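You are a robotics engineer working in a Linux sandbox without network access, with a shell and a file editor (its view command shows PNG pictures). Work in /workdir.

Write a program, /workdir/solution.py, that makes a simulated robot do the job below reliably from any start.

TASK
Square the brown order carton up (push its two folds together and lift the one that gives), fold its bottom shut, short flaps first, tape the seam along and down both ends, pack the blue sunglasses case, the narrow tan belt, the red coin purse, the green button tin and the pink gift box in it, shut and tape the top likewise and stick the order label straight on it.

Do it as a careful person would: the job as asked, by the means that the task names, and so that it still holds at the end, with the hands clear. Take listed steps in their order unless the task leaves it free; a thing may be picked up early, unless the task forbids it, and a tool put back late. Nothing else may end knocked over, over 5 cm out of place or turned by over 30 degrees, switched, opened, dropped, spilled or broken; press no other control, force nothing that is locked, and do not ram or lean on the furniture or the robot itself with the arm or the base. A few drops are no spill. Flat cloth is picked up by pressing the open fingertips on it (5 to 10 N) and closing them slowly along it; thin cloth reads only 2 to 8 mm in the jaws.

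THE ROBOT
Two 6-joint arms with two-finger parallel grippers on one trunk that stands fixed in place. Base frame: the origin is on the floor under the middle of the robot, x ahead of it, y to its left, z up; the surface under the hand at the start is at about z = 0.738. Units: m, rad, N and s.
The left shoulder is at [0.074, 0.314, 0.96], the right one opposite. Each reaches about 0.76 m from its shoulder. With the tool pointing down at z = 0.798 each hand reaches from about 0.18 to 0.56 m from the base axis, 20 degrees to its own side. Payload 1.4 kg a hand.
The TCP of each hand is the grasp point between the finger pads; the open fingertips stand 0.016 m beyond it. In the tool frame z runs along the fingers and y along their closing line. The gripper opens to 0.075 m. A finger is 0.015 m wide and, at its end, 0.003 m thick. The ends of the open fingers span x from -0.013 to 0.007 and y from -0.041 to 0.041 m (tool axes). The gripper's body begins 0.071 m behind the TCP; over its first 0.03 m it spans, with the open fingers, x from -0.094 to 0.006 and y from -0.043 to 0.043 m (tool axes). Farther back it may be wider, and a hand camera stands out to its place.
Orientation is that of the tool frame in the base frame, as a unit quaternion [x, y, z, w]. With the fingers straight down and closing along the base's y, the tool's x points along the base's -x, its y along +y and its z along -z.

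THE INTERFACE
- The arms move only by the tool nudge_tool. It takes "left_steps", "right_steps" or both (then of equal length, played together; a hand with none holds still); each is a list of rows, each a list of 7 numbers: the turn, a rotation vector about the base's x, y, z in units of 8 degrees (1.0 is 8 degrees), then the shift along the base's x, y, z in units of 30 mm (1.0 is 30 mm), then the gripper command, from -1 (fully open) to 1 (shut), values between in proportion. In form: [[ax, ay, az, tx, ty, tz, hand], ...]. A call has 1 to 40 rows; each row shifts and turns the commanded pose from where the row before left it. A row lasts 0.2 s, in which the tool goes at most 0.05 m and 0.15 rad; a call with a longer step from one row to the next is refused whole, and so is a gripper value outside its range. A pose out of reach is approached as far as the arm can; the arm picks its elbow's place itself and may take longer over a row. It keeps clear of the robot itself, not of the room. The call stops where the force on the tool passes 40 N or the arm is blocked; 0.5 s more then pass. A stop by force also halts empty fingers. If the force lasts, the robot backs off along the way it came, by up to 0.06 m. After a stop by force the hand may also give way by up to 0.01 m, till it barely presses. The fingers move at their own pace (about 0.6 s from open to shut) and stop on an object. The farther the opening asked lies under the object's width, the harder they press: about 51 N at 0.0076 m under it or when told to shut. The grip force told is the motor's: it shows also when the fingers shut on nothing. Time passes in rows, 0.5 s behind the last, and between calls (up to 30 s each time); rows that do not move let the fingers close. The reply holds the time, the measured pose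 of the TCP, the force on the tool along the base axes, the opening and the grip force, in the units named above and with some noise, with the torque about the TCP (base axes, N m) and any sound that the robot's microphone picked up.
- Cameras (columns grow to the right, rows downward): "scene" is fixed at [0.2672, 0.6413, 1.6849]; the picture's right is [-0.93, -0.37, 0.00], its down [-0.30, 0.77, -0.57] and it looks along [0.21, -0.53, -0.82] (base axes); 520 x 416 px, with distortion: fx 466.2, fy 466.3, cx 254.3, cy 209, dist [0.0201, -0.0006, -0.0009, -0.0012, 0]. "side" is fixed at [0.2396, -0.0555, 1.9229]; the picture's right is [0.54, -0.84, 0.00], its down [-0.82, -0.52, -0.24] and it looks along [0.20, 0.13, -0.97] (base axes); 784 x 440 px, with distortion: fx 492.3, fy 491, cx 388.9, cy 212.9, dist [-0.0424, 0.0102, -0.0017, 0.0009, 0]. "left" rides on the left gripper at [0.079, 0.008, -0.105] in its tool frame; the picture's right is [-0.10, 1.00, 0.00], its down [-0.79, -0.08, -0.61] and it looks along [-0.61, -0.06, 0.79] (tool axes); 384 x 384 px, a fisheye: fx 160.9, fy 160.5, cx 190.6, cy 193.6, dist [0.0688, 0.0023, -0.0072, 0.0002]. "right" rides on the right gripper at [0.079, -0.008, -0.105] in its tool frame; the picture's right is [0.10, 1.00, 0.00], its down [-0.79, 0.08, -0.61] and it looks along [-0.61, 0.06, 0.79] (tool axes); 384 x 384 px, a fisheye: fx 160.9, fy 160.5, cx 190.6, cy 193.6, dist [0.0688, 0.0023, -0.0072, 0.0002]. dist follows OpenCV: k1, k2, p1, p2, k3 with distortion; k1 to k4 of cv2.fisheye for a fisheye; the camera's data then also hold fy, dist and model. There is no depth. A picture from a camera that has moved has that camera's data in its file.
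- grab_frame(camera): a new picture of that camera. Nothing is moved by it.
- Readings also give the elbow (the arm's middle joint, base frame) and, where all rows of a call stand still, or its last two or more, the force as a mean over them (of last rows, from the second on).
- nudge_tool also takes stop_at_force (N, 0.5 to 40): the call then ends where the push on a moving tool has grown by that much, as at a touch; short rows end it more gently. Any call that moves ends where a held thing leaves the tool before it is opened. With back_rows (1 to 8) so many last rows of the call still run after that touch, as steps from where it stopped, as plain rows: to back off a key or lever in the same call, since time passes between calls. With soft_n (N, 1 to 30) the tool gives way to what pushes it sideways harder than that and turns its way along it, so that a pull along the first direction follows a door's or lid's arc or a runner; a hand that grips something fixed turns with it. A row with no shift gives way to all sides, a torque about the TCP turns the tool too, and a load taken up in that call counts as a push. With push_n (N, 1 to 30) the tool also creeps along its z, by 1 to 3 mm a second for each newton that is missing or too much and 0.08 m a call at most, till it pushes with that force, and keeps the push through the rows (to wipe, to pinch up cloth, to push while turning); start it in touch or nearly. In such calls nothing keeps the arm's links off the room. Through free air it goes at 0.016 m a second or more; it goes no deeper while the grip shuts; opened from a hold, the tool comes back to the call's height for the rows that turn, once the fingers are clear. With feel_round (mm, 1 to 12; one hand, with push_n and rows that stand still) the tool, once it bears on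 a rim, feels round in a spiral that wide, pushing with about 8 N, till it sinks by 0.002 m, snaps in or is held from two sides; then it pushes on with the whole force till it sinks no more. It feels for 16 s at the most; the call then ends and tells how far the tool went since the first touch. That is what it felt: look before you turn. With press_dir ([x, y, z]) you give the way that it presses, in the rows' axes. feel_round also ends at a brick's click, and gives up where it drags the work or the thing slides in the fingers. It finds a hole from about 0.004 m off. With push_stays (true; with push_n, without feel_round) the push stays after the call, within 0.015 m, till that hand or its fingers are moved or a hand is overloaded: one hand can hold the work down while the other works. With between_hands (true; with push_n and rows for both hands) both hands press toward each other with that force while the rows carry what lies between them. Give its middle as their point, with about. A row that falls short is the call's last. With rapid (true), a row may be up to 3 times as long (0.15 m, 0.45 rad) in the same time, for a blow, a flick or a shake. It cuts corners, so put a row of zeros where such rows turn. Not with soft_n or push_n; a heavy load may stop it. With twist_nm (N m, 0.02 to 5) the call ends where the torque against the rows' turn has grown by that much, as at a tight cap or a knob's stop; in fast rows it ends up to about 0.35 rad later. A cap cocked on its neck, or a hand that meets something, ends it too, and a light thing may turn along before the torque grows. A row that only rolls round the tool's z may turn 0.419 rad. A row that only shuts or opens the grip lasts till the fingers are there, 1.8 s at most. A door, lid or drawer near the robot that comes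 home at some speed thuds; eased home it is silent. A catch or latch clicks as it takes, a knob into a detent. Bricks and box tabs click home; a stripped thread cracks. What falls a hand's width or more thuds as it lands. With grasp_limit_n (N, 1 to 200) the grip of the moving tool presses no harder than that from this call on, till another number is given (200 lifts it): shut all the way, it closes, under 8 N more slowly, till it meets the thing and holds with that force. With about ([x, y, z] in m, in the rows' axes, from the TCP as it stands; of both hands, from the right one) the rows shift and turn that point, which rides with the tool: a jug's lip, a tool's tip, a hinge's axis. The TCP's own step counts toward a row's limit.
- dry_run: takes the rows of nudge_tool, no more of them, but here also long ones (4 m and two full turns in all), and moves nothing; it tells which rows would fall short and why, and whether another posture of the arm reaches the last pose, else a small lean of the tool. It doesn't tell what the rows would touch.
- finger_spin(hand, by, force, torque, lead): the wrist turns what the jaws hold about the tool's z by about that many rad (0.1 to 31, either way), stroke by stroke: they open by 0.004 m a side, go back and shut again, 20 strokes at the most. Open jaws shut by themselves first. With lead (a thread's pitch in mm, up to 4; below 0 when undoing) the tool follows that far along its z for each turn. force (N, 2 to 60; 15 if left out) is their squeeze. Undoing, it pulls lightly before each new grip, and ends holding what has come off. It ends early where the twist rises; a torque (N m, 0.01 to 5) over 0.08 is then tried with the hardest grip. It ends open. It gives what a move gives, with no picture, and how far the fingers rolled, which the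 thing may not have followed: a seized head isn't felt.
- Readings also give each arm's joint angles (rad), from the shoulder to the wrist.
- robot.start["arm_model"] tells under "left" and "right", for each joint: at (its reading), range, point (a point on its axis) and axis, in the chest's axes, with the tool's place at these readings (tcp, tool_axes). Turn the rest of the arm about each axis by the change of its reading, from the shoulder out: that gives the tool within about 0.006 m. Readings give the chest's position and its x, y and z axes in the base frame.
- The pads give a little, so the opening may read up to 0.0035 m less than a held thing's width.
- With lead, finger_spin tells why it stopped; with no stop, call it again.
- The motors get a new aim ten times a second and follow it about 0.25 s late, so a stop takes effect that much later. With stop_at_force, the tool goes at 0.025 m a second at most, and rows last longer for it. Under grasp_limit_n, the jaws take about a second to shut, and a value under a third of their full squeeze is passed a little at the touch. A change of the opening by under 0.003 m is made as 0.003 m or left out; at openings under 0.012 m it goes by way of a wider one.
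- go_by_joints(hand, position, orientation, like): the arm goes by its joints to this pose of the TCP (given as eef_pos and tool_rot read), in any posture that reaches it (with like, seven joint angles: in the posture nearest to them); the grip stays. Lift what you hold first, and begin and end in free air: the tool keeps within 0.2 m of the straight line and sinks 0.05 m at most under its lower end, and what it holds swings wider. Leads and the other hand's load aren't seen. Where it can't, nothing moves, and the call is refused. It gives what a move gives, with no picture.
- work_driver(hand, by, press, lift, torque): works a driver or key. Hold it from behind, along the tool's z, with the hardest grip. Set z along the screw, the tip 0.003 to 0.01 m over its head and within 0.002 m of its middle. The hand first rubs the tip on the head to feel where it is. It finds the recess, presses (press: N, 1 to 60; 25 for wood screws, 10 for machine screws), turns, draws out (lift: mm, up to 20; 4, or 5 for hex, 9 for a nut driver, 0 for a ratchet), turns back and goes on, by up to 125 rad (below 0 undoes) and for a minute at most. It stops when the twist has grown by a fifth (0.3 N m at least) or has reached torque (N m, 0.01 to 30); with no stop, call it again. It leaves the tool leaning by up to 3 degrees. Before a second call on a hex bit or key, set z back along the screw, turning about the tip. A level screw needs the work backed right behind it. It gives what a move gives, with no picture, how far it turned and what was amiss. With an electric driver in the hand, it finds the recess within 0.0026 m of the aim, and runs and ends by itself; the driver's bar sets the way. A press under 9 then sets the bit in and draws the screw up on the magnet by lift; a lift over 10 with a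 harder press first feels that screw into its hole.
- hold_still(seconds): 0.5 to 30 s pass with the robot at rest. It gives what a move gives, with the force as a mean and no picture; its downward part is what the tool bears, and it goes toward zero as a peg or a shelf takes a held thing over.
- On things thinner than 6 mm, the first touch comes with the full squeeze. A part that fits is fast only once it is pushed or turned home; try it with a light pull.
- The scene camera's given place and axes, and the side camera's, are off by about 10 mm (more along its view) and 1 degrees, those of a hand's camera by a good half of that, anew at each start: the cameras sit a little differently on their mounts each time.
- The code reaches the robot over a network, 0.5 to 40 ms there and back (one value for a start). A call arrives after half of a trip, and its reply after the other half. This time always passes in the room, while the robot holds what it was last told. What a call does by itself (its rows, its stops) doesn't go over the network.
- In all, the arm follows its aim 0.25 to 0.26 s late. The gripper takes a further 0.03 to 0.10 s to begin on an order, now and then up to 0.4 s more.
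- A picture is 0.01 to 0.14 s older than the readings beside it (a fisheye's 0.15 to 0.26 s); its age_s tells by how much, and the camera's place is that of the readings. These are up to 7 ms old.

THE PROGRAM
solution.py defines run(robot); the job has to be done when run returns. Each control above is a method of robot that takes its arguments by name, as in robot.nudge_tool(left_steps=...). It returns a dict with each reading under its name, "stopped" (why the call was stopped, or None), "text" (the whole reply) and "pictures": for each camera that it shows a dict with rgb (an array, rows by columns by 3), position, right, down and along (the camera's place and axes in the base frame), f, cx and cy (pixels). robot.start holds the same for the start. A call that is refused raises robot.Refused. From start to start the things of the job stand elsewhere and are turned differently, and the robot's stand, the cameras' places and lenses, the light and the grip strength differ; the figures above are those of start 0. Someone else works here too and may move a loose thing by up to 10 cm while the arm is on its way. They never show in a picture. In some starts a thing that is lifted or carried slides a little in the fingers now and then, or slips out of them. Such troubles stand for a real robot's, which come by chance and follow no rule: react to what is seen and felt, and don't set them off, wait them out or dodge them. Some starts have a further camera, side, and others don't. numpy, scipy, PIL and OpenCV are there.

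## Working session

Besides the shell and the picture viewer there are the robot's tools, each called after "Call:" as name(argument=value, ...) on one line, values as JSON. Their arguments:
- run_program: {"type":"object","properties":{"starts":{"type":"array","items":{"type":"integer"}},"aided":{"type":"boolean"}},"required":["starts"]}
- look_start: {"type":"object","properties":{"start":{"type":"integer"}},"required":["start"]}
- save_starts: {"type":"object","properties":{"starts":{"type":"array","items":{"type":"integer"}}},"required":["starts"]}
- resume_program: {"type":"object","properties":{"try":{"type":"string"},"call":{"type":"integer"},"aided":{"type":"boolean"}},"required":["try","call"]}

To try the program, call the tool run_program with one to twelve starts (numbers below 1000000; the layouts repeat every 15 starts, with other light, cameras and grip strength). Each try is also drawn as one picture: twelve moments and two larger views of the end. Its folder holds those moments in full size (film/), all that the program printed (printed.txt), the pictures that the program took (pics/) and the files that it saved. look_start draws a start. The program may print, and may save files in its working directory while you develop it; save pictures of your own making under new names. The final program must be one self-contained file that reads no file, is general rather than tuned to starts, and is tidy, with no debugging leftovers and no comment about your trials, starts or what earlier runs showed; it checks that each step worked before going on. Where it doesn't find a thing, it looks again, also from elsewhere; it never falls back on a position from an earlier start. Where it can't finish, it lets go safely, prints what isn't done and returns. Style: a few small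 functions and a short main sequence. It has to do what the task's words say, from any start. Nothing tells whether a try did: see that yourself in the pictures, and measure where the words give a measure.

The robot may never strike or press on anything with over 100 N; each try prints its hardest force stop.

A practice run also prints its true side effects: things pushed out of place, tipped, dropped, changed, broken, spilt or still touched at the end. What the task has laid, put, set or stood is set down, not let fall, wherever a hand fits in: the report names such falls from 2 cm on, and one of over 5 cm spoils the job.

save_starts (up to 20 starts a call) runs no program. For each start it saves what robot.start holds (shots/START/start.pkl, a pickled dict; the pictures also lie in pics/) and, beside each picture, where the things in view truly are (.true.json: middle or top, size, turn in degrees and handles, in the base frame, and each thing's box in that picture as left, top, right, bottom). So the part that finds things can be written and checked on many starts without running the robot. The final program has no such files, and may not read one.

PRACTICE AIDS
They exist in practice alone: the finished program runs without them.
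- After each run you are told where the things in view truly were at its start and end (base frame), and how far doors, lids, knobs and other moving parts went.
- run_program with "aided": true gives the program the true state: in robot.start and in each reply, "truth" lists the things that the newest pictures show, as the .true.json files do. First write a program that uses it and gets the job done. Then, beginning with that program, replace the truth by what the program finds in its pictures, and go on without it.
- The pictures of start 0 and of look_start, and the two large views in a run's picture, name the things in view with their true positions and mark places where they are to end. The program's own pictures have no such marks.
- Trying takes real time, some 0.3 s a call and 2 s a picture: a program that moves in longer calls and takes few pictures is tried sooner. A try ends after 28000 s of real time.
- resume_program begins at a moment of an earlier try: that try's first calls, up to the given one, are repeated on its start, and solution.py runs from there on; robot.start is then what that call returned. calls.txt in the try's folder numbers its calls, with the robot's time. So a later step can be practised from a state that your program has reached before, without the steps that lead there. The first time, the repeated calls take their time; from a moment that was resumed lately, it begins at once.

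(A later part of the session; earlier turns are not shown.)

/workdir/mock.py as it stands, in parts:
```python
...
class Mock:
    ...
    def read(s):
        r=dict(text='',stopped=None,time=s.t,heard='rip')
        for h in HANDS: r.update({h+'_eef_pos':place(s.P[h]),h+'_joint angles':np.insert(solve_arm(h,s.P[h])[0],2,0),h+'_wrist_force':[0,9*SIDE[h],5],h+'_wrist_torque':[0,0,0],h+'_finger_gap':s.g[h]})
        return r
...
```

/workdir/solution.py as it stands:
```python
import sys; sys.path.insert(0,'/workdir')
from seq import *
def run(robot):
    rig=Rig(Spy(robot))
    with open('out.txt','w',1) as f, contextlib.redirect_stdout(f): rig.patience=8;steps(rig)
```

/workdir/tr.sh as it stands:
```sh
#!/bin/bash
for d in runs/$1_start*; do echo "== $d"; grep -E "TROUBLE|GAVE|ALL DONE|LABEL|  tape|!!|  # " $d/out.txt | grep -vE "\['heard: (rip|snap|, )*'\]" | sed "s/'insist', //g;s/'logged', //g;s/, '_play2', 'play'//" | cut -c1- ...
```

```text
truly, parts that move: brown order carton back bottom flap turns from 90 (shut) to 0 (open) degrees: 0 at the start, 0 to 90.4 on the way, 90 at the end; brown order carton right bottom flap turns from 90 (shut) to 0 (open) degrees: -0 at the start, -0 to 156.8 on the way, 89.7 at the end; brown order carton front bottom flap turns from 90 (shut) to 0 (open) degrees: 0 at the start, 0 to 90.4 on the way, 90 at the end; brown order carton left bottom flap turns from 90 (shut) to 0 (open) degrees: 0 at the start, 0 to 157.4 on the way, 89.7 at the end; brown order carton back wall turns from 90 (shut) to 0 (open) degrees: 178 at the start, 45 to 178 on the way, 92.2 at the end; brown order carton right wall turns from 90 (shut) to 0 (open) degrees: 2 at the start, 2 to 135 on the way, 87.8 at the end; brown order carton left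 wall turns from 90 (shut) to 0 (open) degrees: 2 at the start, 2 to 135 on the way, 87.8 at the end; brown order carton back top flap turns from 90 (shut) to 0 (open) degrees: 0 at the start, 0 to 90.4 on the way, 90.2 at the end

start 229: the program ran to its end; ended at 1480 s after 814 calls; force stops 0; side effects: none; picture: runs/104_start229/film.png
truly, at the start (base frame, m): blue sunglasses case middle [0.521, 0.509, 0.762], turned -55.0 degrees; brown order carton inside top [0.467, 0.159, 0.83], turned -95.0 degrees; narrow tan belt middle [0.565, 0.595, 0.759], turned -58.0 degrees; red coin purse middle [0.47, 0.43, 0.757], turned -53.0 degrees; green button tin middle [0.617, 0.51, 0.757], turned -38.0 degrees; pink gift box middle [0.419, 0.51, 0.761], turned -64.0 degrees; order label middle [0.549, -0.458, 0.817], turned -74.0 degrees; brown order carton back bottom flap middle [0.403, -0.006, 0.753], turned to 0.0 degrees (shut 90.0, open 0.0); brown order carton right bottom flap middle [0.404, -0.041, 0.746], turned to -0.0 degrees (shut 90.0, open 0.0); brown order carton back wall middle [0.497, -0.014, 0.753], turned to 178.0 degrees (shut 90.0, open 0.0); brown order carton front bottom flap middle [0.418, 0.163, 0.743], turned to 0.0 degrees (shut 90.0, open 0.0); brown order carton left bottom flap middle [0.425, 0.198, 0.75], turned to 0.0 degrees (shut 90.0, open 0.0); brown order carton left wall middle [0.514, 0.19, 0.75], turned to 2.0 degrees (shut 90.0, open 0.0); brown order carton back top flap middle [0.59, -0.022, 0.753], turned to 0.0 degrees (shut 90.0, open 0.0); cream picking tray middle [0.519, 0.508, 0.747], turned -58.0 degrees; red tape gun middle [0.488, -0.281, 0.77], turned 3.0 degrees
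truly, at the end (base frame, m): brown order carton middle [0.533, 0.018, 0.794], turned -92.0 degrees; blue sunglasses case middle [0.488, -0.017, 0.765], turned -95.0 degrees; brown order carton inside top [0.446, 0.021, 0.749], turned -92.0 degrees; narrow tan belt middle [0.407, -0.036, 0.762], turned -106.0 degrees; red coin purse middle [0.487, -0.024, 0.794], turned -96.0 degrees; green button tin middle [0.401, -0.045, 0.788], turned -93.0 degrees; pink gift box middle [0.411, 0.02, 0.76], turned 91.0 degrees; order label middle [0.404, 0.019, 0.846], turned -2.0 degrees; label feeder middle [0.574, -0.451, 0.779], turned -74.0 degrees; red tape gun middle [0.485, -0.282, 0.77], turned 3.0 degrees; cream picking tray middle [0.518, 0.509, 0.747], turned -57.0 degrees; brown order carton left top flap middle [0.45, 0.096, 0.839], turned to 91.5 degrees (shut 90.0, open 0.0); brown order carton left wall middle [0.45, 0.139, 0.794], turned to 87.8 degrees (shut 90.0, open 0.0)
truly, parts that move: brown order carton back bottom flap turns from 90 (shut) to 0 (open) degrees: 0 at the start, 0 to 90.4 on the way, 90 at the end; brown order carton right bottom flap turns from 90 (shut) to 0 (open) degrees: -0 at the start, -0 to 153.5 on the way, 89.7 at the end; brown order carton back wall turns from 90 (shut) to 0 (open) degrees: 178 at the start, 45 to 178 on the way, 92.2 at the end; brown order carton front bottom flap turns from 90 (shut) to 0 (open) degrees: 0 at the start, 0 to 90.4 on the way, 90 at the end; brown order carton left bottom flap turns from 90 (shut) to 0 (open) degrees: 0 at the start, 0 to 153.3 on the way, 89.7 at the end; brown order carton left wall turns from 90 (shut) to 0 (open) degrees: 2 at the start, 2 to 135 on the way, 87.8 at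 the end; brown order carton back top flap turns from 90 (shut) to 0 (open) degrees: 0 at the start, -0.2 to 90.3 on the way, 90.2 at the end; brown order carton left top flap turns from 90 (shut) to 0 (open) degrees: 0 at the start, 0 to 150.6 on the way, 91.5 at the end

start 230: the program ran to its end; ended at 1373 s after 776 calls; force stops 0; side effects: none; picture: runs/104_start230/film.png
truly, at the start (base frame, m): blue sunglasses case middle [0.458, 0.41, 0.755], turned 26.0 degrees; brown order carton inside top [0.371, 0.073, 0.822], turned -78.0 degrees; narrow tan belt middle [0.38, 0.467, 0.752], turned 23.0 degrees; red coin purse middle [0.529, 0.347, 0.75], turned 28.0 degrees; green button tin middle [0.473, 0.505, 0.749], turned 43.0 degrees; pink gift box middle [0.441, 0.31, 0.753], turned 17.0 degrees; order label middle [0.483, -0.529, 0.809], turned -102.0 degrees; brown order carton back bottom flap middle [0.357, -0.103, 0.746], turned to 0.0 degrees (shut 90.0, open 0.0); brown order carton front bottom flap middle [0.322, 0.064, 0.736], turned to 0.0 degrees (shut 90.0, open 0.0); brown order carton left bottom flap middle [0.319, 0.099, 0.743], turned to 0.0 degrees (shut 90.0, open 0.0); brown order carton back wall middle [0.448, -0.084, 0.746], turned to 178.0 degrees (shut 90.0, open 0.0); brown order carton left wall middle [0.407, 0.117, 0.743], turned to 2.0 degrees (shut 90.0, open 0.0); brown order carton back top flap middle [0.54, -0.065, 0.746], turned to 0.0 degrees (shut 90.0, open 0.0); brown order carton front top flap middle [0.506, 0.101, 0.736], turned to 0.0 degrees (shut 90.0, open 0.0); brown order carton left top flap middle [0.495, 0.135, 0.743], turned to 0.0 degrees (shut 90.0, open 0.0); cream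 picking tray middle [0.46, 0.408, 0.74], turned 23.0 degrees
truly, at the end (base frame, m): brown order carton middle [0.538, 0.031, 0.786], turned -89.0 degrees; blue sunglasses case middle [0.497, 0.002, 0.758], turned -90.0 degrees; brown order carton inside top [0.452, 0.03, 0.742], turned -89.0 degrees; narrow tan belt middle [0.421, -0.04, 0.755], turned -56.0 degrees; red coin purse middle [0.496, -0.009, 0.787], turned -89.0 degrees; green button tin middle [0.411, -0.043, 0.781], turned -156.0 degrees; pink gift box middle [0.415, 0.018, 0.753], turned 14.0 degrees; order label middle [0.41, 0.027, 0.839], turned -2.0 degrees; label feeder middle [0.508, -0.534, 0.771], turned -102.0 degrees; red tape gun middle [0.48, -0.355, 0.763], turned 9.0 degrees; cream picking tray middle [0.46, 0.408, 0.74], turned 23.0 degrees; brown order carton left wall middle [0.45, 0.148, 0.786], turned to 87.8 degrees (shut 90.0, open 0.0); brown order carton left top flap middle [0.452, 0.105, 0.833], turned to 90.2 degrees (shut 90.0, open 0.0)
truly, parts that move: brown order carton back bottom flap turns from 90 (shut) to 0 (open) degrees: 0 at the start, 0 to 90.3 on the way, 90 at the end; brown order carton front bottom flap turns from 90 (shut) to 0 (open) degrees: 0 at the start, 0 to 90.4 on the way, 90 at the end; brown order carton left bottom flap turns from 90 (shut) to 0 (open) degrees: 0 at the start, 0 to 151.7 on the way, 89.7 at the end; brown order carton back wall turns from 90 (shut) to 0 (open) degrees: 178 at the start, 45 to 178 on the way, 92.2 at the end; brown order carton left wall turns from 90 (shut) to 0 (open) degrees: 2 at the start, 2 to 135 on the way, 87.8 at the end; brown order carton back top flap turns from 90 (shut) to 0 (open) degrees: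 0 at the start, -0.8 to 90.3 on the way, 90.2 at the end; brown order carton front top flap turns from 90 (shut) to 0 (open) degrees: 0 at the start, -1.1 to 90.3 on the way, 90.2 at the end; brown order carton left top flap turns from 90 (shut) to 0 (open) degrees: 0 at the start, 0 to 148.6 on the way, 90.2 at the end

start 231: the program ran to its end; ended at 1571 s after 883 calls; force stops 0; side effects: none; picture: runs/104_start231/film.png
truly, at the start (base frame, m): brown order carton middle [0.425, 0.238, 0.751], turned -64.0 degrees; blue sunglasses case middle [0.5, 0.59, 0.77], turned 24.0 degrees; brown order carton inside top [0.385, 0.218, 0.837], turned -64.0 degrees; narrow tan belt middle [0.423, 0.647, 0.767], turned 21.0 degrees; red coin purse middle [0.568, 0.524, 0.765], turned 26.0 degrees; green button tin middle [0.516, 0.684, 0.764], turned 41.0 degrees; pink gift box middle [0.48, 0.489, 0.768], turned 15.0 degrees; order label middle [0.55, -0.355, 0.824], turned -52.0 degrees; brown order carton back bottom flap middle [0.415, 0.044, 0.761], turned to 0.0 degrees (shut 90.0, open 0.0); brown order carton front bottom flap middle [0.34, 0.197, 0.751], turned to 0.0 degrees (shut 90.0, open 0.0); brown order carton left bottom flap middle [0.329, 0.23, 0.758], turned to 0.0 degrees (shut 90.0, open 0.0); brown order carton back wall middle [0.499, 0.085, 0.761], turned to 178.0 degrees (shut 90.0, open 0.0); brown order carton left wall middle [0.409, 0.269, 0.758], turned to 2.0 degrees (shut 90.0, open 0.0); brown order carton back top flap middle [0.584, 0.126, 0.761], turned to 0.0 degrees (shut 90.0, open 0.0); brown order carton front top flap middle [0.509, 0.279, 0.751], turned to 0.0 degrees (shut 90.0, open 0.0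); brown order carton left top flap middle [0.49, 0.309, 0.758], turned to 0.0 degrees (shut 90.0, open 0.0)
truly, at the end (base frame, m): brown order carton middle [0.535, 0.047, 0.801], turned -83.0 degrees; blue sunglasses case middle [0.492, 0.008, 0.773], turned -83.0 degrees; brown order carton inside top [0.449, 0.036, 0.757], turned -83.0 degrees; narrow tan belt middle [0.421, -0.029, 0.77], turned -136.0 degrees; red coin purse middle [0.489, 0.007, 0.802], turned -84.0 degrees; green button tin middle [0.412, -0.035, 0.796], turned -49.0 degrees; pink gift box middle [0.414, 0.03, 0.768], turned -73.0 degrees; order label middle [0.406, 0.023, 0.854], turned 9.0 degrees; cream picking tray middle [0.502, 0.589, 0.755], turned 22.0 degrees; brown order carton left wall middle [0.435, 0.154, 0.801], turned to 87.8 degrees (shut 90.0, open 0.0); brown order carton left top flap middle [0.442, 0.112, 0.847], turned to 91.4 degrees (shut 90.0, open 0.0); label feeder middle [0.57, -0.338, 0.786], turned -52.0 degrees
truly, parts that move: brown order carton back bottom flap turns from 90 (shut) to 0 (open) degrees: 0 at the start, 0 to 90.4 on the way, 90 at the end; brown order carton front bottom flap turns from 90 (shut) to 0 (open) degrees: 0 at the start, 0 to 90.4 on the way, 90 at the end; brown order carton left bottom flap turns from 90 (shut) to 0 (open) degrees: 0 at the start, 0 to 152.9 on the way, 89.7 at the end; brown order carton back wall turns from 90 (shut) to 0 (open) degrees: 178 at the start, 45 to 178 on the way, 92.2 at the end; brown order carton left wall turns from 90 (shut) to 0 (open) degrees: 2 at the start, 2 to 135 on the way, 87.8 at the end; brown order carton back top flap turns from 90 (shut) to 0 (open) degrees: 0 at the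 start, -0.7 to 90.3 on the way, 90.2 at the end; brown order carton front top flap turns from 90 (shut) to 0 (open) degrees: 0 at the start, -1.1 to 90.1 on the way, 90 at the end; brown order carton left top flap turns from 90 (shut) to 0 (open) degrees: 0 at the start, 0 to 150.5 on the way, 91.4 at the end

start 233: the program ran to its end; ended at 1390 s after 793 calls; force stops 0; side effects: none; picture: runs/104_start233/film.png
truly, at the start (base frame, m): blue sunglasses case middle [0.594, 0.458, 0.758], turned -1.0 degrees; brown order carton inside top [0.385, 0.145, 0.825], turned -84.0 degrees; narrow tan belt middle [0.549, 0.543, 0.755], turned -4.0 degrees; red coin purse middle [0.629, 0.37, 0.753], turned 1.0 degrees; green button tin middle [0.649, 0.537, 0.752], turned 16.0 degrees; pink gift box middle [0.534, 0.376, 0.756], turned -10.0 degrees; order label middle [0.481, -0.439, 0.812], turned -114.0 degrees; brown order carton back bottom flap middle [0.353, -0.028, 0.748], turned to 0.0 degrees (shut 90.0, open 0.0); brown order carton front bottom flap middle [0.336, 0.141, 0.738], turned to 0.0 degrees (shut 90.0, open 0.0); brown order carton back wall middle [0.446, -0.019, 0.748], turned to 178.0 degrees (shut 90.0, open 0.0); brown order carton left bottom flap middle [0.337, 0.176, 0.745], turned to 0.0 degrees (shut 90.0, open 0.0); brown order carton left wall middle [0.426, 0.185, 0.745], turned to 2.0 degrees (shut 90.0, open 0.0); brown order carton back top flap middle [0.539, -0.01, 0.748], turned to 0.0 degrees (shut 90.0, open 0.0); brown order carton front top flap middle [0.523, 0.159, 0.738], turned to 0.0 degrees (shut 90.0, open 0.0); brown order carton left top flap middle [0.516, 0.193, 0.745], turned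 to 0.0 degrees (shut 90.0, open 0.0); cream picking tray middle [0.594, 0.455, 0.743], turned -4.0 degrees
truly, at the end (base frame, m): brown order carton middle [0.538, 0.029, 0.789], turned -88.0 degrees; blue sunglasses case middle [0.497, 0.0, 0.761], turned -88.0 degrees; brown order carton inside top [0.452, 0.026, 0.744], turned -88.0 degrees; narrow tan belt middle [0.418, -0.037, 0.758], turned -66.0 degrees; red coin purse middle [0.496, -0.009, 0.79], turned -88.0 degrees; green button tin middle [0.408, -0.045, 0.783], turned -24.0 degrees; pink gift box middle [0.414, 0.024, 0.755], turned -80.0 degrees; order label middle [0.408, 0.017, 0.841], turned 5.0 degrees; label feeder middle [0.505, -0.45, 0.774], turned -114.0 degrees; brown order carton left wall middle [0.446, 0.144, 0.789], turned to 87.8 degrees (shut 90.0, open 0.0); brown order carton left top flap middle [0.45, 0.101, 0.832], turned to 94.5 degrees (shut 90.0, open 0.0)
truly, parts that move: brown order carton back bottom flap turns from 90 (shut) to 0 (open) degrees: 0 at the start, 0 to 90.4 on the way, 90 at the end; brown order carton front bottom flap turns from 90 (shut) to 0 (open) degrees: 0 at the start, 0 to 90.4 on the way, 90 at the end; brown order carton back wall turns from 90 (shut) to 0 (open) degrees: 178 at the start, 45 to 178 on the way, 92.2 at the end; brown order carton left bottom flap turns from 90 (shut) to 0 (open) degrees: 0 at the start, 0 to 155.3 on the way, 89.7 at the end; brown order carton left wall turns from 90 (shut) to 0 (open) degrees: 2 at the start, 2 to 135 on the way, 87.8 at the end; brown order carton back top flap turns from 90 (shut) to 0 (open) degrees: 0 at the start, -1.5 to 90.3 on the way, 90.2 at the end; brown order carton front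 top flap turns from 90 (shut) to 0 (open) degrees: 0 at the start, -1.2 to 90.3 on the way, 90.2 at the end; brown order carton left top flap turns from 90 (shut) to 0 (open) degrees: 0 at the start, 0 to 155.4 on the way, 94.5 at the end

start 234: the program ran to its end; ended at 1488 s after 826 calls; force stops 0; side effects: none; picture: runs/104_start234/film.png
truly, at the start (base frame, m): brown order carton middle [0.434, 0.182, 0.745], turned -58.0 degrees; blue sunglasses case middle [0.631, 0.539, 0.764], turned -95.0 degrees; brown order carton inside top [0.397, 0.158, 0.831], turned -58.0 degrees; narrow tan belt middle [0.719, 0.577, 0.761], turned -98.0 degrees; red coin purse middle [0.54, 0.512, 0.759], turned -93.0 degrees; green button tin middle [0.705, 0.478, 0.758], turned -78.0 degrees; pink gift box middle [0.554, 0.606, 0.762], turned -104.0 degrees; order label middle [0.37, -0.442, 0.818], turned -81.0 degrees; brown order carton front bottom flap middle [0.355, 0.132, 0.745], turned to 0.0 degrees (shut 90.0, open 0.0); brown order carton back bottom flap middle [0.446, -0.011, 0.754], turned to 0.0 degrees (shut 90.0, open 0.0); brown order carton left bottom flap middle [0.339, 0.164, 0.752], turned to 0.0 degrees (shut 90.0, open 0.0); brown order carton left wall middle [0.415, 0.212, 0.752], turned to 2.0 degrees (shut 90.0, open 0.0); brown order carton back wall middle [0.525, 0.039, 0.754], turned to 178.0 degrees (shut 90.0, open 0.0); brown order carton left top flap middle [0.492, 0.26, 0.752], turned to 0.0 degrees (shut 90.0, open 0.0); brown order carton front top flap middle [0.514, 0.232, 0.745], turned to 0.0 degrees (shut 90.0, open 0.0); red tape gun middle [0.433, -0.272, 0.772], turned -5.0 degrees
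truly, at the end (base frame, m): brown order carton middle [0.541, 0.015, 0.795], turned -92.0 degrees; blue sunglasses case middle [0.497, -0.017, 0.767], turned -98.0 degrees; narrow tan belt middle [0.416, -0.041, 0.764], turned -153.0 degrees; red coin purse middle [0.495, -0.02, 0.796], turned 90.0 degrees; green button tin middle [0.408, -0.049, 0.79], turned -100.0 degrees; pink gift box middle [0.418, 0.013, 0.762], turned 91.0 degrees; order label middle [0.409, 0.017, 0.848], turned -2.0 degrees; label feeder middle [0.396, -0.437, 0.78], turned -81.0 degrees; red tape gun middle [0.432, -0.272, 0.772], turned -5.0 degrees; brown order carton left wall middle [0.457, 0.137, 0.795], turned to 88.0 degrees (shut 90.0, open 0.0); brown order carton left top flap middle [0.458, 0.094, 0.841], turned to 91.4 degrees (shut 90.0, open 0.0)
truly, parts that move: brown order carton front bottom flap turns from 90 (shut) to 0 (open) degrees: 0 at the start, 0 to 90.4 on the way, 90 at the end; brown order carton back bottom flap turns from 90 (shut) to 0 (open) degrees: 0 at the start, 0 to 90.4 on the way, 90 at the end; brown order carton left bottom flap turns from 90 (shut) to 0 (open) degrees: 0 at the start, 0 to 152 on the way, 89.7 at the end; brown order carton left wall turns from 90 (shut) to 0 (open) degrees: 2 at the start, 2 to 135 on the way, 88 at the end; brown order carton back wall turns from 90 (shut) to 0 (open) degrees: 178 at the start, 45 to 178 on the way, 92 at the end; brown order carton left top flap turns from 90 (shut) to 0 (open) degrees: 0 at the start, 0 to 150.4 on the way, 91.4 at the end; brown order carton front top flap turns from 90 (shut) to 0 (open) degrees: 0 at the start, -1.2 to 90.2 on the way, 90.2 at the end; brown order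 carton right bottom flap turns from 90 (shut) to 0 (open) degrees: -0 at the start, -0 to 153.7 on the way, 89.7 at the end
```

```bash
cd /workdir; ./tr.sh 104
```

```text
== runs/104_start222
  # 471 ['stopped in row 5 (left hand): the held thing left the tool; the commanded pose is now the measured one']
TROUBLE 471 a move was stopped: stopped in row 5 (left hand): the held thing left the tool; the commanded pose is now the measured one ['pack', 'move', '_play2']
LABEL [-1. 43.  1.] yaw -1 tilt 0 [0.85, 0.85]
ALL DONE
== runs/104_start223
LABEL [-0. 44. -0.] yaw -2 tilt 0 [0.851, 0.852]
ALL DONE
== runs/104_start224
LABEL [-5. 44.  1.] yaw -3 tilt 0 [0.84, 0.841]
ALL DONE
== runs/104_start225
!! reach 73 right 1 2 -0.02 [0.408 0.744 0.725 1.555 1.652 0.458]
!! reach 77 right 0 10 0.01 [0.396 0.685 0.778 1.527 1.608 0.353]
LABEL [ 1. 41. -0.] yaw -1 tilt 0 [0.853, 0.854]
ALL DONE
== runs/104_start226
LABEL [-4. 43.  1.] yaw 1 tilt 0 [0.837, 0.838]
ALL DONE
== runs/104_start227
LABEL [ 0. 43. -0.] yaw 1 tilt 0 [0.839, 0.84]
ALL DONE
== runs/104_start228
TROUBLE 739 the left hand finds no free way ['bring_carton', 'steer', 'reach', '_go2', 'go']
LABEL [ 1. 46.  1.] yaw -2 tilt 0 [0.837, 0.838]
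ALL DONE
== runs/104_start229
LABEL [ 1. 42. -0.] yaw -1 tilt 0 [0.846, 0.847]
ALL DONE
== runs/104_start230
LABEL [ 1. 41.  1.] yaw -3 tilt 0 [0.839, 0.839]
ALL DONE
== runs/104_start231
  # 461 ['stopped in row 5 (left hand): the held thing left the tool; the commanded pose is now the measured one']
TROUBLE 461 a move was stopped: stopped in row 5 (left hand): the held thing left the tool; the commanded pose is now the measured one ['pack', 'move', '_play2']
  # 711 ['stopped in row 2 (right hand): the held thing left the tool; the commanded pose is now the measured one']
TROUBLE 711 a move was stopped: stopped in row 2 (right hand): the held thing left the tool; the commanded pose is now the measured one ['use_gun', 'move', '_play2']
LABEL [-5. 45.  1.] yaw 1 tilt 0 [0.854, 0.854]
ALL DONE
== runs/104_start233
!! reach 776 right 0 15 0.0 [0.392 1.057 0.695 1.532 0.578 0.059]
!! reach 779 right 23 24 -0.2 [ 0.111  1.067  0.86   1.731  0.671 -0.397]
LABEL [-2. 44. -0.] yaw 2 tilt 0 [0.841, 0.842]
!! reach 793 right 0 13 -0.15 [ 0.042  0.958  0.927  1.686  0.697 -0.408]
ALL DONE
== runs/104_start234
LABEL [ 1. 45.  1.] yaw -1 tilt 0 [0.847, 0.848]
ALL DONE
```

```bash
cd /workdir && ls src && cat src/[0-9]*.py > solution.py && wc -l solution.py && ./py -c "import ast;ast.parse(open('solution.py').read())" && grep -n "truth\|open(\|pickle\|imwrite" solution.py | head; tail -60 solution.py
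```

```text
10_geometry.py
20_camera.py
25_things.py
30_rig.py
40_find.py
45_grasp.py
50_carton.py
55_fold.py
60_tape.py
70_pack.py
80_label.py
90_main.py
1899 solution.py
    rig.reach({RIGHT: hovering @ grip})
    label.pose, rig.opening[LEFT] = hovering, 0
    grip = inverse(find(rig, "label", LABEL_OUTLOOKS, on_table(0.02, 12), 0.45)) @ hovering @ grip
    spot(rig.things["carton"], label.views, SHOVED, 0.55)
    label.pose = label_place(rig)
    rig.go(LEFT, dabbing(label.pose, 0.1, 0, 0.05))
    rig.move({RIGHT: label.pose @ LAYING @ grip}, 0.04)
    rig.move({LEFT: [dabbing(label.pose, 0.015, 0, 0.03), dabbing(label.pose, 0.015, 0, 0, 8)]}, 0.06)
    rig.release(RIGHT, 0.008)
    rig.move({RIGHT: label.pose @ LEAVING @ grip}, 0.025)
    rig.move({LEFT: dabbing(label.pose, 0.015, 0, 0.03)})


def stick_label(rig):
    """Presses the label on all over, and checks that it lies straight."""
    if RIGHT in rig.held:
        lay_label(rig)
    target = label_place(rig)
    rig.things["label"] = Thing(label_shape(), target)
    spots = list(itertools.product(np.linspace(0.048, -0.048, 7), (0, -0.026, 0.026)))
    rig.reach({LEFT: dabbing(target, *spots[0], 0.03)})
    rig.move({LEFT: [dabbing(target, *spot, *step) for spot in spots
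                     for step in ((0.015, 0), (0, 7), (0, 7), (0, 7), (0.015, 0), (0.015, 0))]})
    label = find(rig, "label", LABEL_OUTLOOKS, on_table(0.03, 20), 0.45)
    spot(rig.things["carton"], rig.things["label"].views, SHOVED, 0.55)
    if abs(heading(inverse(label_place(rig)) @ label)) > 8:
        raise Defeat("the label has stuck crooked")


# ---------------------------------------------------------------- the job

STEPS = [("finding the things", map_table),
         ("squaring the carton up", square_up),
         ("standing it bottom up", tip_over, spread_on),
         ("folding the short bottom flaps", fold_short_flaps, OPEN),
         ("folding the long bottom flaps", fold_long_flaps, OPEN),
         ("taping the bottom", tape_shut, OPEN),
         ("turning the carton upright", turn_upright),
         ("fetching the tray", fetch_tray),
         *[(f"packing the {name}", pack, name) for name in SLOTS],
         ("putting the tray back", return_tray),
         ("folding the short top flaps", fold_short_flaps, SHUT),
         ("folding the long top flaps", fold_long_flaps, SHUT),
         ("taping the top", tape_shut, SHUT),
         ("taking the label", peel_label),
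         ("sticking it on", stick_label)]


def run(robot):
    rig = Rig(robot)
    for number, (_, *step) in enumerate(STEPS):
        try:
            insist(rig, *step)
        except Defeat as trouble:
            print(f"Stopping: {trouble}. Not done:", ", ".join(name for name, *_ in STEPS[number:]))
            break
    with contextlib.suppress(Trouble):
        let_go(rig)
        for hand in HANDS:
            rig.park(hand)
```

Call:
run_program(starts=[235,236,237,238,239,240,241,242,243,244,245,246])

```text
start 235: the program ran to its end; ended at 1366 s after 777 calls; force stops 0; side effects: none; picture: runs/105_start235/film.png
truly, at the start (base frame, m): brown order carton middle [0.434, 0.142, 0.743], turned -60.0 degrees; blue sunglasses case middle [0.417, 0.552, 0.762], turned 114.0 degrees; brown order carton inside top [0.395, 0.12, 0.83], turned -60.0 degrees; narrow tan belt middle [0.359, 0.475, 0.759], turned 111.0 degrees; red coin purse middle [0.482, 0.62, 0.757], turned 116.0 degrees; green button tin middle [0.322, 0.568, 0.757], turned 131.0 degrees; pink gift box middle [0.517, 0.532, 0.761], turned 105.0 degrees; order label middle [0.477, -0.394, 0.817], turned -98.0 degrees; red tape gun middle [0.421, -0.249, 0.77], turned 1.0 degrees; label feeder middle [0.503, -0.398, 0.779], turned -98.0 degrees; cream picking tray middle [0.419, 0.553, 0.747], turned 111.0 degrees; brown order carton right bottom flap middle [0.46, -0.08, 0.746], turned to -0.0 degrees (shut 90.0, open 0.0); brown order carton back bottom flap middle [0.439, -0.052, 0.753], turned to 0.0 degrees (shut 90.0, open 0.0); brown order carton back wall middle [0.52, -0.004, 0.753], turned to 178.0 degrees (shut 90.0, open 0.0)
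truly, at the end (base frame, m): brown order carton middle [0.531, 0.041, 0.794], turned -87.0 degrees; blue sunglasses case middle [0.488, 0.006, 0.765], turned 95.0 degrees; brown order carton inside top [0.444, 0.036, 0.749], turned -87.0 degrees; narrow tan belt middle [0.416, -0.027, 0.763], turned 41.0 degrees; red coin purse middle [0.483, 0.004, 0.794], turned -85.0 degrees; green button tin middle [0.401, -0.032, 0.788], turned 5.0 degrees; pink gift box middle [0.408, 0.035, 0.76], turned 96.0 degrees; order label middle [0.402, 0.031, 0.846], turned 2.0 degrees; cream picking tray middle [0.425, 0.556, 0.747], turned 111.0 degrees; label feeder middle [0.503, -0.398, 0.779], turned -98.0 degrees; red tape gun middle [0.418, -0.252, 0.77], turned 2.0 degrees; brown order carton left wall middle [0.438, 0.155, 0.794], turned to 88.2 degrees (shut 90.0, open 0.0); brown order carton left top flap middle [0.441, 0.112, 0.838], turned to 94.0 degrees (shut 90.0, open 0.0)
truly, parts that move: brown order carton right bottom flap turns from 90 (shut) to 0 (open) degrees: -0 at the start, -0 to 153.6 on the way, 89.7 at the end; brown order carton back bottom flap turns from 90 (shut) to 0 (open) degrees: 0 at the start, 0 to 90.4 on the way, 90 at the end; brown order carton back wall turns from 90 (shut) to 0 (open) degrees: 178 at the start, 45 to 178 on the way, 91.8 at the end; brown order carton left top flap turns from 90 (shut) to 0 (open) degrees: 0 at the start, 0 to 154.5 on the way, 94 at the end; brown order carton front top flap turns from 90 (shut) to 0 (open) degrees: 0 at the start, -1.2 to 90.3 on the way, 90.2 at the end; brown order carton left wall turns from 90 (shut) to 0 (open) degrees: 2 at the start, 2 to 135 on the way, 88.2 at the end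; brown order carton left bottom flap turns from 90 (shut) to 0 (open) degrees: 0 at the start, 0 to 152.3 on the way, 89.7 at the end; brown order carton front bottom flap turns from 90 (shut) to 0 (open) degrees: 0 at the start, 0 to 90.4 on the way, 90 at the end
Trying again: the belt is no longer where it was.

start 236: the program ran to its end; ended at 1430 s after 808 calls; force stops 0; side effects: none; picture: runs/105_start236/film.png
truly, at the start (base frame, m): brown order carton middle [0.486, 0.133, 0.75], turned -70.0 degrees; blue sunglasses case middle [0.595, 0.466, 0.769], turned -68.0 degrees; brown order carton inside top [0.444, 0.117, 0.836], turned -70.0 degrees; narrow tan belt middle [0.657, 0.54, 0.766], turned -71.0 degrees; red coin purse middle [0.527, 0.401, 0.764], turned -66.0 degrees; green button tin middle [0.689, 0.446, 0.763], turned -51.0 degrees; pink gift box middle [0.496, 0.491, 0.767], turned -77.0 degrees; order label middle [0.613, -0.443, 0.823], turned -55.0 degrees; brown order carton front bottom flap middle [0.398, 0.101, 0.75], turned to 0.0 degrees (shut 90.0, open 0.0); brown order carton left bottom flap middle [0.39, 0.135, 0.757], turned to 0.0 degrees (shut 90.0, open 0.0); brown order carton back bottom flap middle [0.457, -0.059, 0.759], turned to 0.0 degrees (shut 90.0, open 0.0); brown order carton left wall middle [0.474, 0.166, 0.757], turned to 2.0 degrees (shut 90.0, open 0.0); brown order carton back wall middle [0.545, -0.027, 0.759], turned to 178.0 degrees (shut 90.0, open 0.0); brown order carton left top flap middle [0.559, 0.197, 0.757], turned to 0.0 degrees (shut 90.0, open 0.0); brown order carton front top flap middle [0.574, 0.165, 0.75], turned to 0.0 degrees (shut 90.0, open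 0.0); brown order carton back top flap middle [0.633, 0.006, 0.759], turned to 0.0 degrees (shut 90.0, open 0.0)
truly, at the end (base frame, m): brown order carton middle [0.528, 0.012, 0.8], turned -94.0 degrees; blue sunglasses case middle [0.483, -0.02, 0.772], turned -95.0 degrees; brown order carton inside top [0.441, 0.018, 0.756], turned -94.0 degrees; narrow tan belt middle [0.402, -0.038, 0.769], turned 115.0 degrees; red coin purse middle [0.479, -0.02, 0.801], turned 86.0 degrees; green button tin middle [0.391, -0.042, 0.794], turned -151.0 degrees; pink gift box middle [0.404, 0.022, 0.767], turned 100.0 degrees; order label middle [0.397, 0.016, 0.853], turned -2.0 degrees; red tape gun middle [0.538, -0.241, 0.777], turned 0.0 degrees; brown order carton right wall middle [0.433, -0.107, 0.8], turned to 87.9 degrees (shut 90.0, open 0.0); label feeder middle [0.635, -0.428, 0.785], turned -55.0 degrees; brown order carton right top flap middle [0.434, -0.064, 0.847], turned to 89.9 degrees (shut 90.0, open 0.0); brown order carton left wall middle [0.448, 0.136, 0.8], turned to 87.9 degrees (shut 90.0, open 0.0); brown order carton left top flap middle [0.447, 0.093, 0.844], turned to 94.2 degrees (shut 90.0, open 0.0); cream picking tray middle [0.593, 0.47, 0.754], turned -72.0 degrees
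truly, parts that move: brown order carton front bottom flap turns from 90 (shut) to 0 (open) degrees: 0 at the start, 0 to 90.5 on the way, 90 at the end; brown order carton left bottom flap turns from 90 (shut) to 0 (open) degrees: 0 at the start, 0 to 157.4 on the way, 91.9 at the end; brown order carton back bottom flap turns from 90 (shut) to 0 (open) degrees: 0 at the start, 0 to 90.4 on the way, 90 at the end; brown order carton left wall turns from 90 (shut) to 0 (open) degrees: 2 at the start, 2 to 135 on the way, 87.9 at the end; brown order carton back wall turns from 90 (shut) to 0 (open) degrees: 178 at the start, 45 to 178 on the way, 92.1 at the end; brown order carton left top flap turns from 90 (shut) to 0 (open) degrees: 0 at the start, 0 to 154.9 on the way, 94.2 at the end; brown order carton front top flap turns from 90 (shut) to 0 (open) degrees: 0 at the start, -1.3 to 90.3 on the way, 90.2 at the end; brown order carton back top flap turns from 90 (shut) to 0 (open) degrees: 0 at the start, -0.6 to 90.7 on the way, 90.2 at the end

start 237: the program ran to its end; ended at 1378 s after 771 calls; force stops 0; side effects: none; picture: runs/105_start237/film.png
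truly, at the start (base frame, m): blue sunglasses case middle [0.452, 0.455, 0.756], turned 134.0 degrees; brown order carton inside top [0.352, 0.151, 0.823], turned -95.0 degrees; narrow tan belt middle [0.423, 0.363, 0.753], turned 131.0 degrees; red coin purse middle [0.49, 0.542, 0.751], turned 136.0 degrees; green button tin middle [0.357, 0.438, 0.75], turned 151.0 degrees; pink gift box middle [0.553, 0.471, 0.754], turned 125.0 degrees; order label middle [0.39, -0.424, 0.81], turned -95.0 degrees; label feeder middle [0.416, -0.426, 0.772], turned -95.0 degrees; red tape gun middle [0.389, -0.263, 0.764], turned -5.0 degrees; cream picking tray middle [0.454, 0.457, 0.741], turned 131.0 degrees; brown order carton left bottom flap middle [0.309, 0.19, 0.743], turned to 0.0 degrees (shut 90.0, open 0.0); brown order carton left wall middle [0.399, 0.183, 0.743], turned to 2.0 degrees (shut 90.0, open 0.0); brown order carton front bottom flap middle [0.303, 0.155, 0.736], turned to 0.0 degrees (shut 90.0, open 0.0); brown order carton left top flap middle [0.489, 0.175, 0.743], turned to 0.0 degrees (shut 90.0, open 0.0); brown order carton right wall middle [0.38, -0.057, 0.739], turned to 2.0 degrees (shut 90.0, open 0.0); brown order carton right bottom flap middle [0.29, -0.05, 0.739], turned to -0.0 degrees (shut 90.0, open 0.0)
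truly, at the end (base frame, m): brown order carton middle [0.534, 0.002, 0.787], turned -93.0 degrees; blue sunglasses case middle [0.487, -0.029, 0.759], turned 89.0 degrees; brown order carton inside top [0.447, 0.007, 0.743], turned -93.0 degrees; narrow tan belt middle [0.409, -0.052, 0.756], turned 49.0 degrees; green button tin middle [0.404, -0.061, 0.781], turned -55.0 degrees; pink gift box middle [0.41, 0.009, 0.753], turned 94.0 degrees; order label middle [0.401, 0.004, 0.84], turned -2.0 degrees; label feeder middle [0.416, -0.426, 0.772], turned -95.0 degrees; cream picking tray middle [0.454, 0.457, 0.741], turned 131.0 degrees; red tape gun middle [0.385, -0.265, 0.764], turned -5.0 degrees; brown order carton left wall middle [0.453, 0.125, 0.787], turned to 87.8 degrees (shut 90.0, open 0.0); brown order carton left top flap middle [0.453, 0.082, 0.834], turned to 89.9 degrees (shut 90.0, open 0.0)
truly, parts that move: brown order carton left bottom flap turns from 90 (shut) to 0 (open) degrees: 0 at the start, 0 to 153.5 on the way, 89.7 at the end; brown order carton left wall turns from 90 (shut) to 0 (open) degrees: 2 at the start, 2 to 135 on the way, 87.8 at the end; brown order carton front bottom flap turns from 90 (shut) to 0 (open) degrees: 0 at the start, 0 to 90.4 on the way, 90 at the end; brown order carton left top flap turns from 90 (shut) to 0 (open) degrees: 0 at the start, 0 to 147.5 on the way, 89.9 at the end; brown order carton right wall turns from 90 (shut) to 0 (open) degrees: 2 at the start, 2 to 90.4 on the way, 87.8 at the end; brown order carton right bottom flap turns from 90 (shut) to 0 (open) degrees: -0 at the start, -0 to 155.2 on the way, 89.7 at the end; brown order carton front top flap turns from 90 (shut) to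 0 (open) degrees: 0 at the start, -1.3 to 90 on the way, 89.9 at the end; brown order carton right top flap turns from 90 (shut) to 0 (open) degrees: -0 at the start, -2.6 to 112.7 on the way, 89.9 at the end

start 238: the program ran to its end; ended at 1468 s after 827 calls; force stops 0; side effects: none; picture: runs/105_start238/film.png
truly, at the start (base frame, m): blue sunglasses case middle [0.588, 0.422, 0.758], turned 101.0 degrees; brown order carton inside top [0.482, 0.123, 0.825], turned -92.0 degrees; narrow tan belt middle [0.514, 0.36, 0.755], turned 98.0 degrees; red coin purse middle [0.667, 0.474, 0.753], turned 103.0 degrees; green button tin middle [0.499, 0.459, 0.752], turned 118.0 degrees; pink gift box middle [0.681, 0.38, 0.756], turned 92.0 degrees; order label middle [0.55, -0.449, 0.812], turned -92.0 degrees; brown order carton back bottom flap middle [0.428, -0.045, 0.748], turned to 0.0 degrees (shut 90.0, open 0.0); brown order carton right bottom flap middle [0.431, -0.081, 0.742], turned to -0.0 degrees (shut 90.0, open 0.0); brown order carton front bottom flap middle [0.433, 0.124, 0.739], turned to 0.0 degrees (shut 90.0, open 0.0); brown order carton back wall middle [0.522, -0.048, 0.748], turned to 178.0 degrees (shut 90.0, open 0.0); brown order carton left bottom flap middle [0.438, 0.159, 0.746], turned to 0.0 degrees (shut 90.0, open 0.0); brown order carton right wall middle [0.521, -0.083, 0.742], turned to 2.0 degrees (shut 90.0, open 0.0); brown order carton left wall middle [0.527, 0.157, 0.746], turned to 2.0 degrees (shut 90.0, open 0.0); brown order carton back top flap middle [0.616, -0.05, 0.748], turned to 0.0 degrees (shut 90.0, open 0.0)
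truly, at the end (base frame, m): brown order carton middle [0.526, 0.019, 0.789], turned -93.0 degrees; blue sunglasses case middle [0.484, -0.012, 0.761], turned 87.0 degrees; brown order carton inside top [0.44, 0.024, 0.745], turned -93.0 degrees; narrow tan belt middle [0.405, -0.036, 0.758], turned 109.0 degrees; red coin purse middle [0.471, -0.013, 0.79], turned 87.0 degrees; green button tin middle [0.388, -0.039, 0.784], turned 93.0 degrees; pink gift box middle [0.403, 0.024, 0.756], turned -82.0 degrees; order label middle [0.397, 0.024, 0.842], turned -6.0 degrees; label feeder middle [0.576, -0.45, 0.774], turned -92.0 degrees
truly, parts that move: brown order carton back bottom flap turns from 90 (shut) to 0 (open) degrees: 0 at the start, 0 to 90.4 on the way, 90 at the end; brown order carton right bottom flap turns from 90 (shut) to 0 (open) degrees: -0 at the start, -0 to 153.5 on the way, 89.7 at the end; brown order carton front bottom flap turns from 90 (shut) to 0 (open) degrees: 0 at the start, 0 to 90.4 on the way, 90 at the end; brown order carton back wall turns from 90 (shut) to 0 (open) degrees: 178 at the start, 45 to 178 on the way, 92.3 at the end; brown order carton left bottom flap turns from 90 (shut) to 0 (open) degrees: 0 at the start, -0.1 to 154.2 on the way, 89.7 at the end; brown order carton right wall turns from 90 (shut) to 0 (open) degrees: 2 at the start, 2 to 135 on the way, 87.7 at the end; brown order carton left wall turns from 90 (shut) to 0 (open) degrees: 2 at the start, 2 to 135 on the way, 87.7 at the end; brown order carton back top flap turns from 90 (shut) to 0 (open) degrees: 0 at the start, -0.6 to 90.6 on the way, 90.2 at the end
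Trying again: the folds do not give.

start 239: the program ran to its end; ended at 1354 s after 774 calls; force stops 0; side effects: none; picture: runs/105_start239/film.png
truly, at the start (base frame, m): brown order carton middle [0.464, -0.006, 0.738], turned -114.0 degrees; blue sunglasses case middle [0.502, 0.279, 0.757], turned 86.0 degrees; brown order carton inside top [0.423, 0.012, 0.824], turned -114.0 degrees; narrow tan belt middle [0.414, 0.24, 0.754], turned 83.0 degrees; red coin purse middle [0.592, 0.307, 0.752], turned 88.0 degrees; green button tin middle [0.427, 0.339, 0.751], turned 103.0 degrees; pink gift box middle [0.58, 0.213, 0.755], turned 77.0 degrees; order label middle [0.471, -0.57, 0.811], turned -86.0 degrees; brown order carton back bottom flap middle [0.31, -0.124, 0.747], turned to 0.0 degrees (shut 90.0, open 0.0); brown order carton right bottom flap middle [0.299, -0.158, 0.741], turned to -0.0 degrees (shut 90.0, open 0.0); brown order carton back wall middle [0.396, -0.162, 0.747], turned to 178.0 degrees (shut 90.0, open 0.0); brown order carton front bottom flap middle [0.378, 0.032, 0.738], turned to 0.0 degrees (shut 90.0, open 0.0); brown order carton back top flap middle [0.482, -0.199, 0.747], turned to 0.0 degrees (shut 90.0, open 0.0); brown order carton left bottom flap middle [0.396, 0.062, 0.744], turned to 0.0 degrees (shut 90.0, open 0.0); brown order carton left wall middle [0.478, 0.026, 0.744], turned to 2.0 degrees (shut 90.0, open 0.0); brown order carton front top flap middle [0.55, -0.044, 0.738], turned to 0.0 degrees (shut 90.0, open 0.0)
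truly, at the end (base frame, m): brown order carton middle [0.544, -0.004, 0.788], turned -94.0 degrees; blue sunglasses case middle [0.5, -0.03, 0.76], turned 83.0 degrees; brown order carton inside top [0.458, 0.002, 0.744], turned -94.0 degrees; narrow tan belt middle [0.42, -0.059, 0.757], turned 46.0 degrees; red coin purse middle [0.499, -0.045, 0.789], turned -94.0 degrees; green button tin middle [0.411, -0.065, 0.782], turned 91.0 degrees; pink gift box middle [0.42, 0.002, 0.754], turned 85.0 degrees; order label middle [0.416, 0.001, 0.841], turned -4.0 degrees; red tape gun middle [0.458, -0.397, 0.765], turned -6.0 degrees; label feeder middle [0.496, -0.568, 0.773], turned -86.0 degrees; brown order carton right wall middle [0.45, -0.123, 0.788], turned to 87.9 degrees (shut 90.0, open 0.0); cream picking tray middle [0.504, 0.278, 0.742], turned 83.0 degrees; brown order carton right top flap middle [0.451, -0.08, 0.835], turned to 89.9 degrees (shut 90.0, open 0.0)
truly, parts that move: brown order carton back bottom flap turns from 90 (shut) to 0 (open) degrees: 0 at the start, 0 to 90.3 on the way, 90 at the end; brown order carton right bottom flap turns from 90 (shut) to 0 (open) degrees: -0 at the start, -0 to 150.7 on the way, 89.7 at the end; brown order carton back wall turns from 90 (shut) to 0 (open) degrees: 178 at the start, 45 to 178 on the way, 92.1 at the end; brown order carton front bottom flap turns from 90 (shut) to 0 (open) degrees: 0 at the start, 0 to 90.4 on the way, 90 at the end; brown order carton back top flap turns from 90 (shut) to 0 (open) degrees: 0 at the start, -0.2 to 90.3 on the way, 90.2 at the end; brown order carton left bottom flap turns from 90 (shut) to 0 (open) degrees: 0 at the start, 0 to 152.8 on the way, 89.7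 at the end; brown order carton left wall turns from 90 (shut) to 0 (open) degrees: 2 at the start, 2 to 135 on the way, 87.9 at the end; brown order carton front top flap turns from 90 (shut) to 0 (open) degrees: 0 at the start, -1.2 to 90.3 on the way, 90.2 at the end
Trying again: the belt is not in the fingers.
Trying again: a move was stopped: stopped in row 5 (left hand): the held thing left the tool; the commanded pose is now the measured one.

start 240: the program ran to its end; ended at 1383 s after 808 calls; force stops 0; side effects: none; picture: runs/105_start240/film.png
truly, at the start (base frame, m): brown order carton middle [0.472, 0.035, 0.732], turned -72.0 degrees; blue sunglasses case middle [0.592, 0.384, 0.751], turned -170.0 degrees; brown order carton inside top [0.43, 0.021, 0.819], turned -72.0 degrees; narrow tan belt middle [0.651, 0.309, 0.748], turned -173.0 degrees; red coin purse middle [0.543, 0.465, 0.746], turned -168.0 degrees; green button tin middle [0.552, 0.297, 0.746], turned -153.0 degrees; pink gift box middle [0.637, 0.476, 0.749], turned -179.0 degrees; order label middle [0.49, -0.502, 0.805], turned -101.0 degrees; label feeder middle [0.516, -0.507, 0.768], turned -101.0 degrees; red tape gun middle [0.503, -0.347, 0.759], turned -3.0 degrees; brown order carton right bottom flap middle [0.451, -0.188, 0.735], turned to -0.0 degrees (shut 90.0, open 0.0); brown order carton back bottom flap middle [0.437, -0.156, 0.742], turned to 0.0 degrees (shut 90.0, open 0.0); brown order carton back wall middle [0.526, -0.126, 0.742], turned to 178.0 degrees (shut 90.0, open 0.0)
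truly, at the end (base frame, m): brown order carton middle [0.523, 0.022, 0.782], turned -91.0 degrees; blue sunglasses case middle [0.473, -0.003, 0.754], turned 89.0 degrees; brown order carton inside top [0.437, 0.024, 0.738], turned -91.0 degrees; narrow tan belt middle [0.403, -0.039, 0.751], turned 116.0 degrees; red coin purse middle [0.472, -0.011, 0.783], turned 88.0 degrees; green button tin middle [0.391, -0.046, 0.777], turned 111.0 degrees; pink gift box middle [0.401, 0.025, 0.749], turned 11.0 degrees; order label middle [0.391, 0.022, 0.835], turned -2.0 degrees; label feeder middle [0.516, -0.507, 0.768], turned -101.0 degrees; red tape gun middle [0.5, -0.348, 0.759], turned -3.0 degrees; brown order carton left wall middle [0.439, 0.142, 0.782], turned to 87.9 degrees (shut 90.0, open 0.0); brown order carton left top flap middle [0.44, 0.099, 0.827], turned to 93.4 degrees (shut 90.0, open 0.0)
truly, parts that move: brown order carton right bottom flap turns from 90 (shut) to 0 (open) degrees: -0 at the start, -0 to 155.7 on the way, 89.7 at the end; brown order carton back bottom flap turns from 90 (shut) to 0 (open) degrees: 0 at the start, 0 to 90.4 on the way, 90 at the end; brown order carton back wall turns from 90 (shut) to 0 (open) degrees: 178 at the start, 45 to 178 on the way, 92.1 at the end; brown order carton left top flap turns from 90 (shut) to 0 (open) degrees: 0 at the start, 0 to 153.5 on the way, 93.4 at the end; brown order carton left wall turns from 90 (shut) to 0 (open) degrees: 2 at the start, 2 to 135 on the way, 87.9 at the end; brown order carton back top flap turns from 90 (shut) to 0 (open) degrees: 0 at the start, -0.5 to 90.4 on the way, 90.2 at the end; brown order carton left bottom flap turns from 90 (shut) to 0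 (open) degrees: 0 at the start, 0 to 155 on the way, 89.7 at the end; brown order carton front bottom flap turns from 90 (shut) to 0 (open) degrees: 0 at the start, 0 to 90.4 on the way, 90 at the end
Trying again: the tray is no longer where it was.

start 241: the program ran to its end; ended at 1440 s after 827 calls; force stops 0; side effects: none; picture: runs/105_start241/film.png
truly, at the start (base frame, m): blue sunglasses case middle [0.58, 0.314, 0.769], turned 55.0 degrees; brown order carton inside top [0.42, 0.014, 0.837], turned -122.0 degrees; narrow tan belt middle [0.485, 0.326, 0.766], turned 52.0 degrees; red coin purse middle [0.672, 0.293, 0.764], turned 57.0 degrees; green button tin middle [0.547, 0.404, 0.764], turned 72.0 degrees; pink gift box middle [0.614, 0.218, 0.767], turned 46.0 degrees; order label middle [0.454, -0.646, 0.823], turned -74.0 degrees; brown order carton back bottom flap middle [0.288, -0.104, 0.76], turned to 0.0 degrees (shut 90.0, open 0.0); brown order carton back wall middle [0.368, -0.154, 0.76], turned to 178.0 degrees (shut 90.0, open 0.0); brown order carton right bottom flap middle [0.273, -0.136, 0.753], turned to -0.0 degrees (shut 90.0, open 0.0); brown order carton back top flap middle [0.447, -0.203, 0.76], turned to 0.0 degrees (shut 90.0, open 0.0); brown order carton front bottom flap middle [0.378, 0.04, 0.75], turned to 0.0 degrees (shut 90.0, open 0.0); brown order carton left bottom flap middle [0.4, 0.068, 0.757], turned to 0.0 degrees (shut 90.0, open 0.0); brown order carton left wall middle [0.476, 0.02, 0.757], turned to 2.0 degrees (shut 90.0, open 0.0); brown order carton front top flap middle [0.537, -0.059, 0.75], turned to 0.0 degrees (shut 90.0, open 0.0); brown order carton left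 top flap middle [0.552, -0.027, 0.757], turned to 0.0 degrees (shut 90.0, open 0.0)
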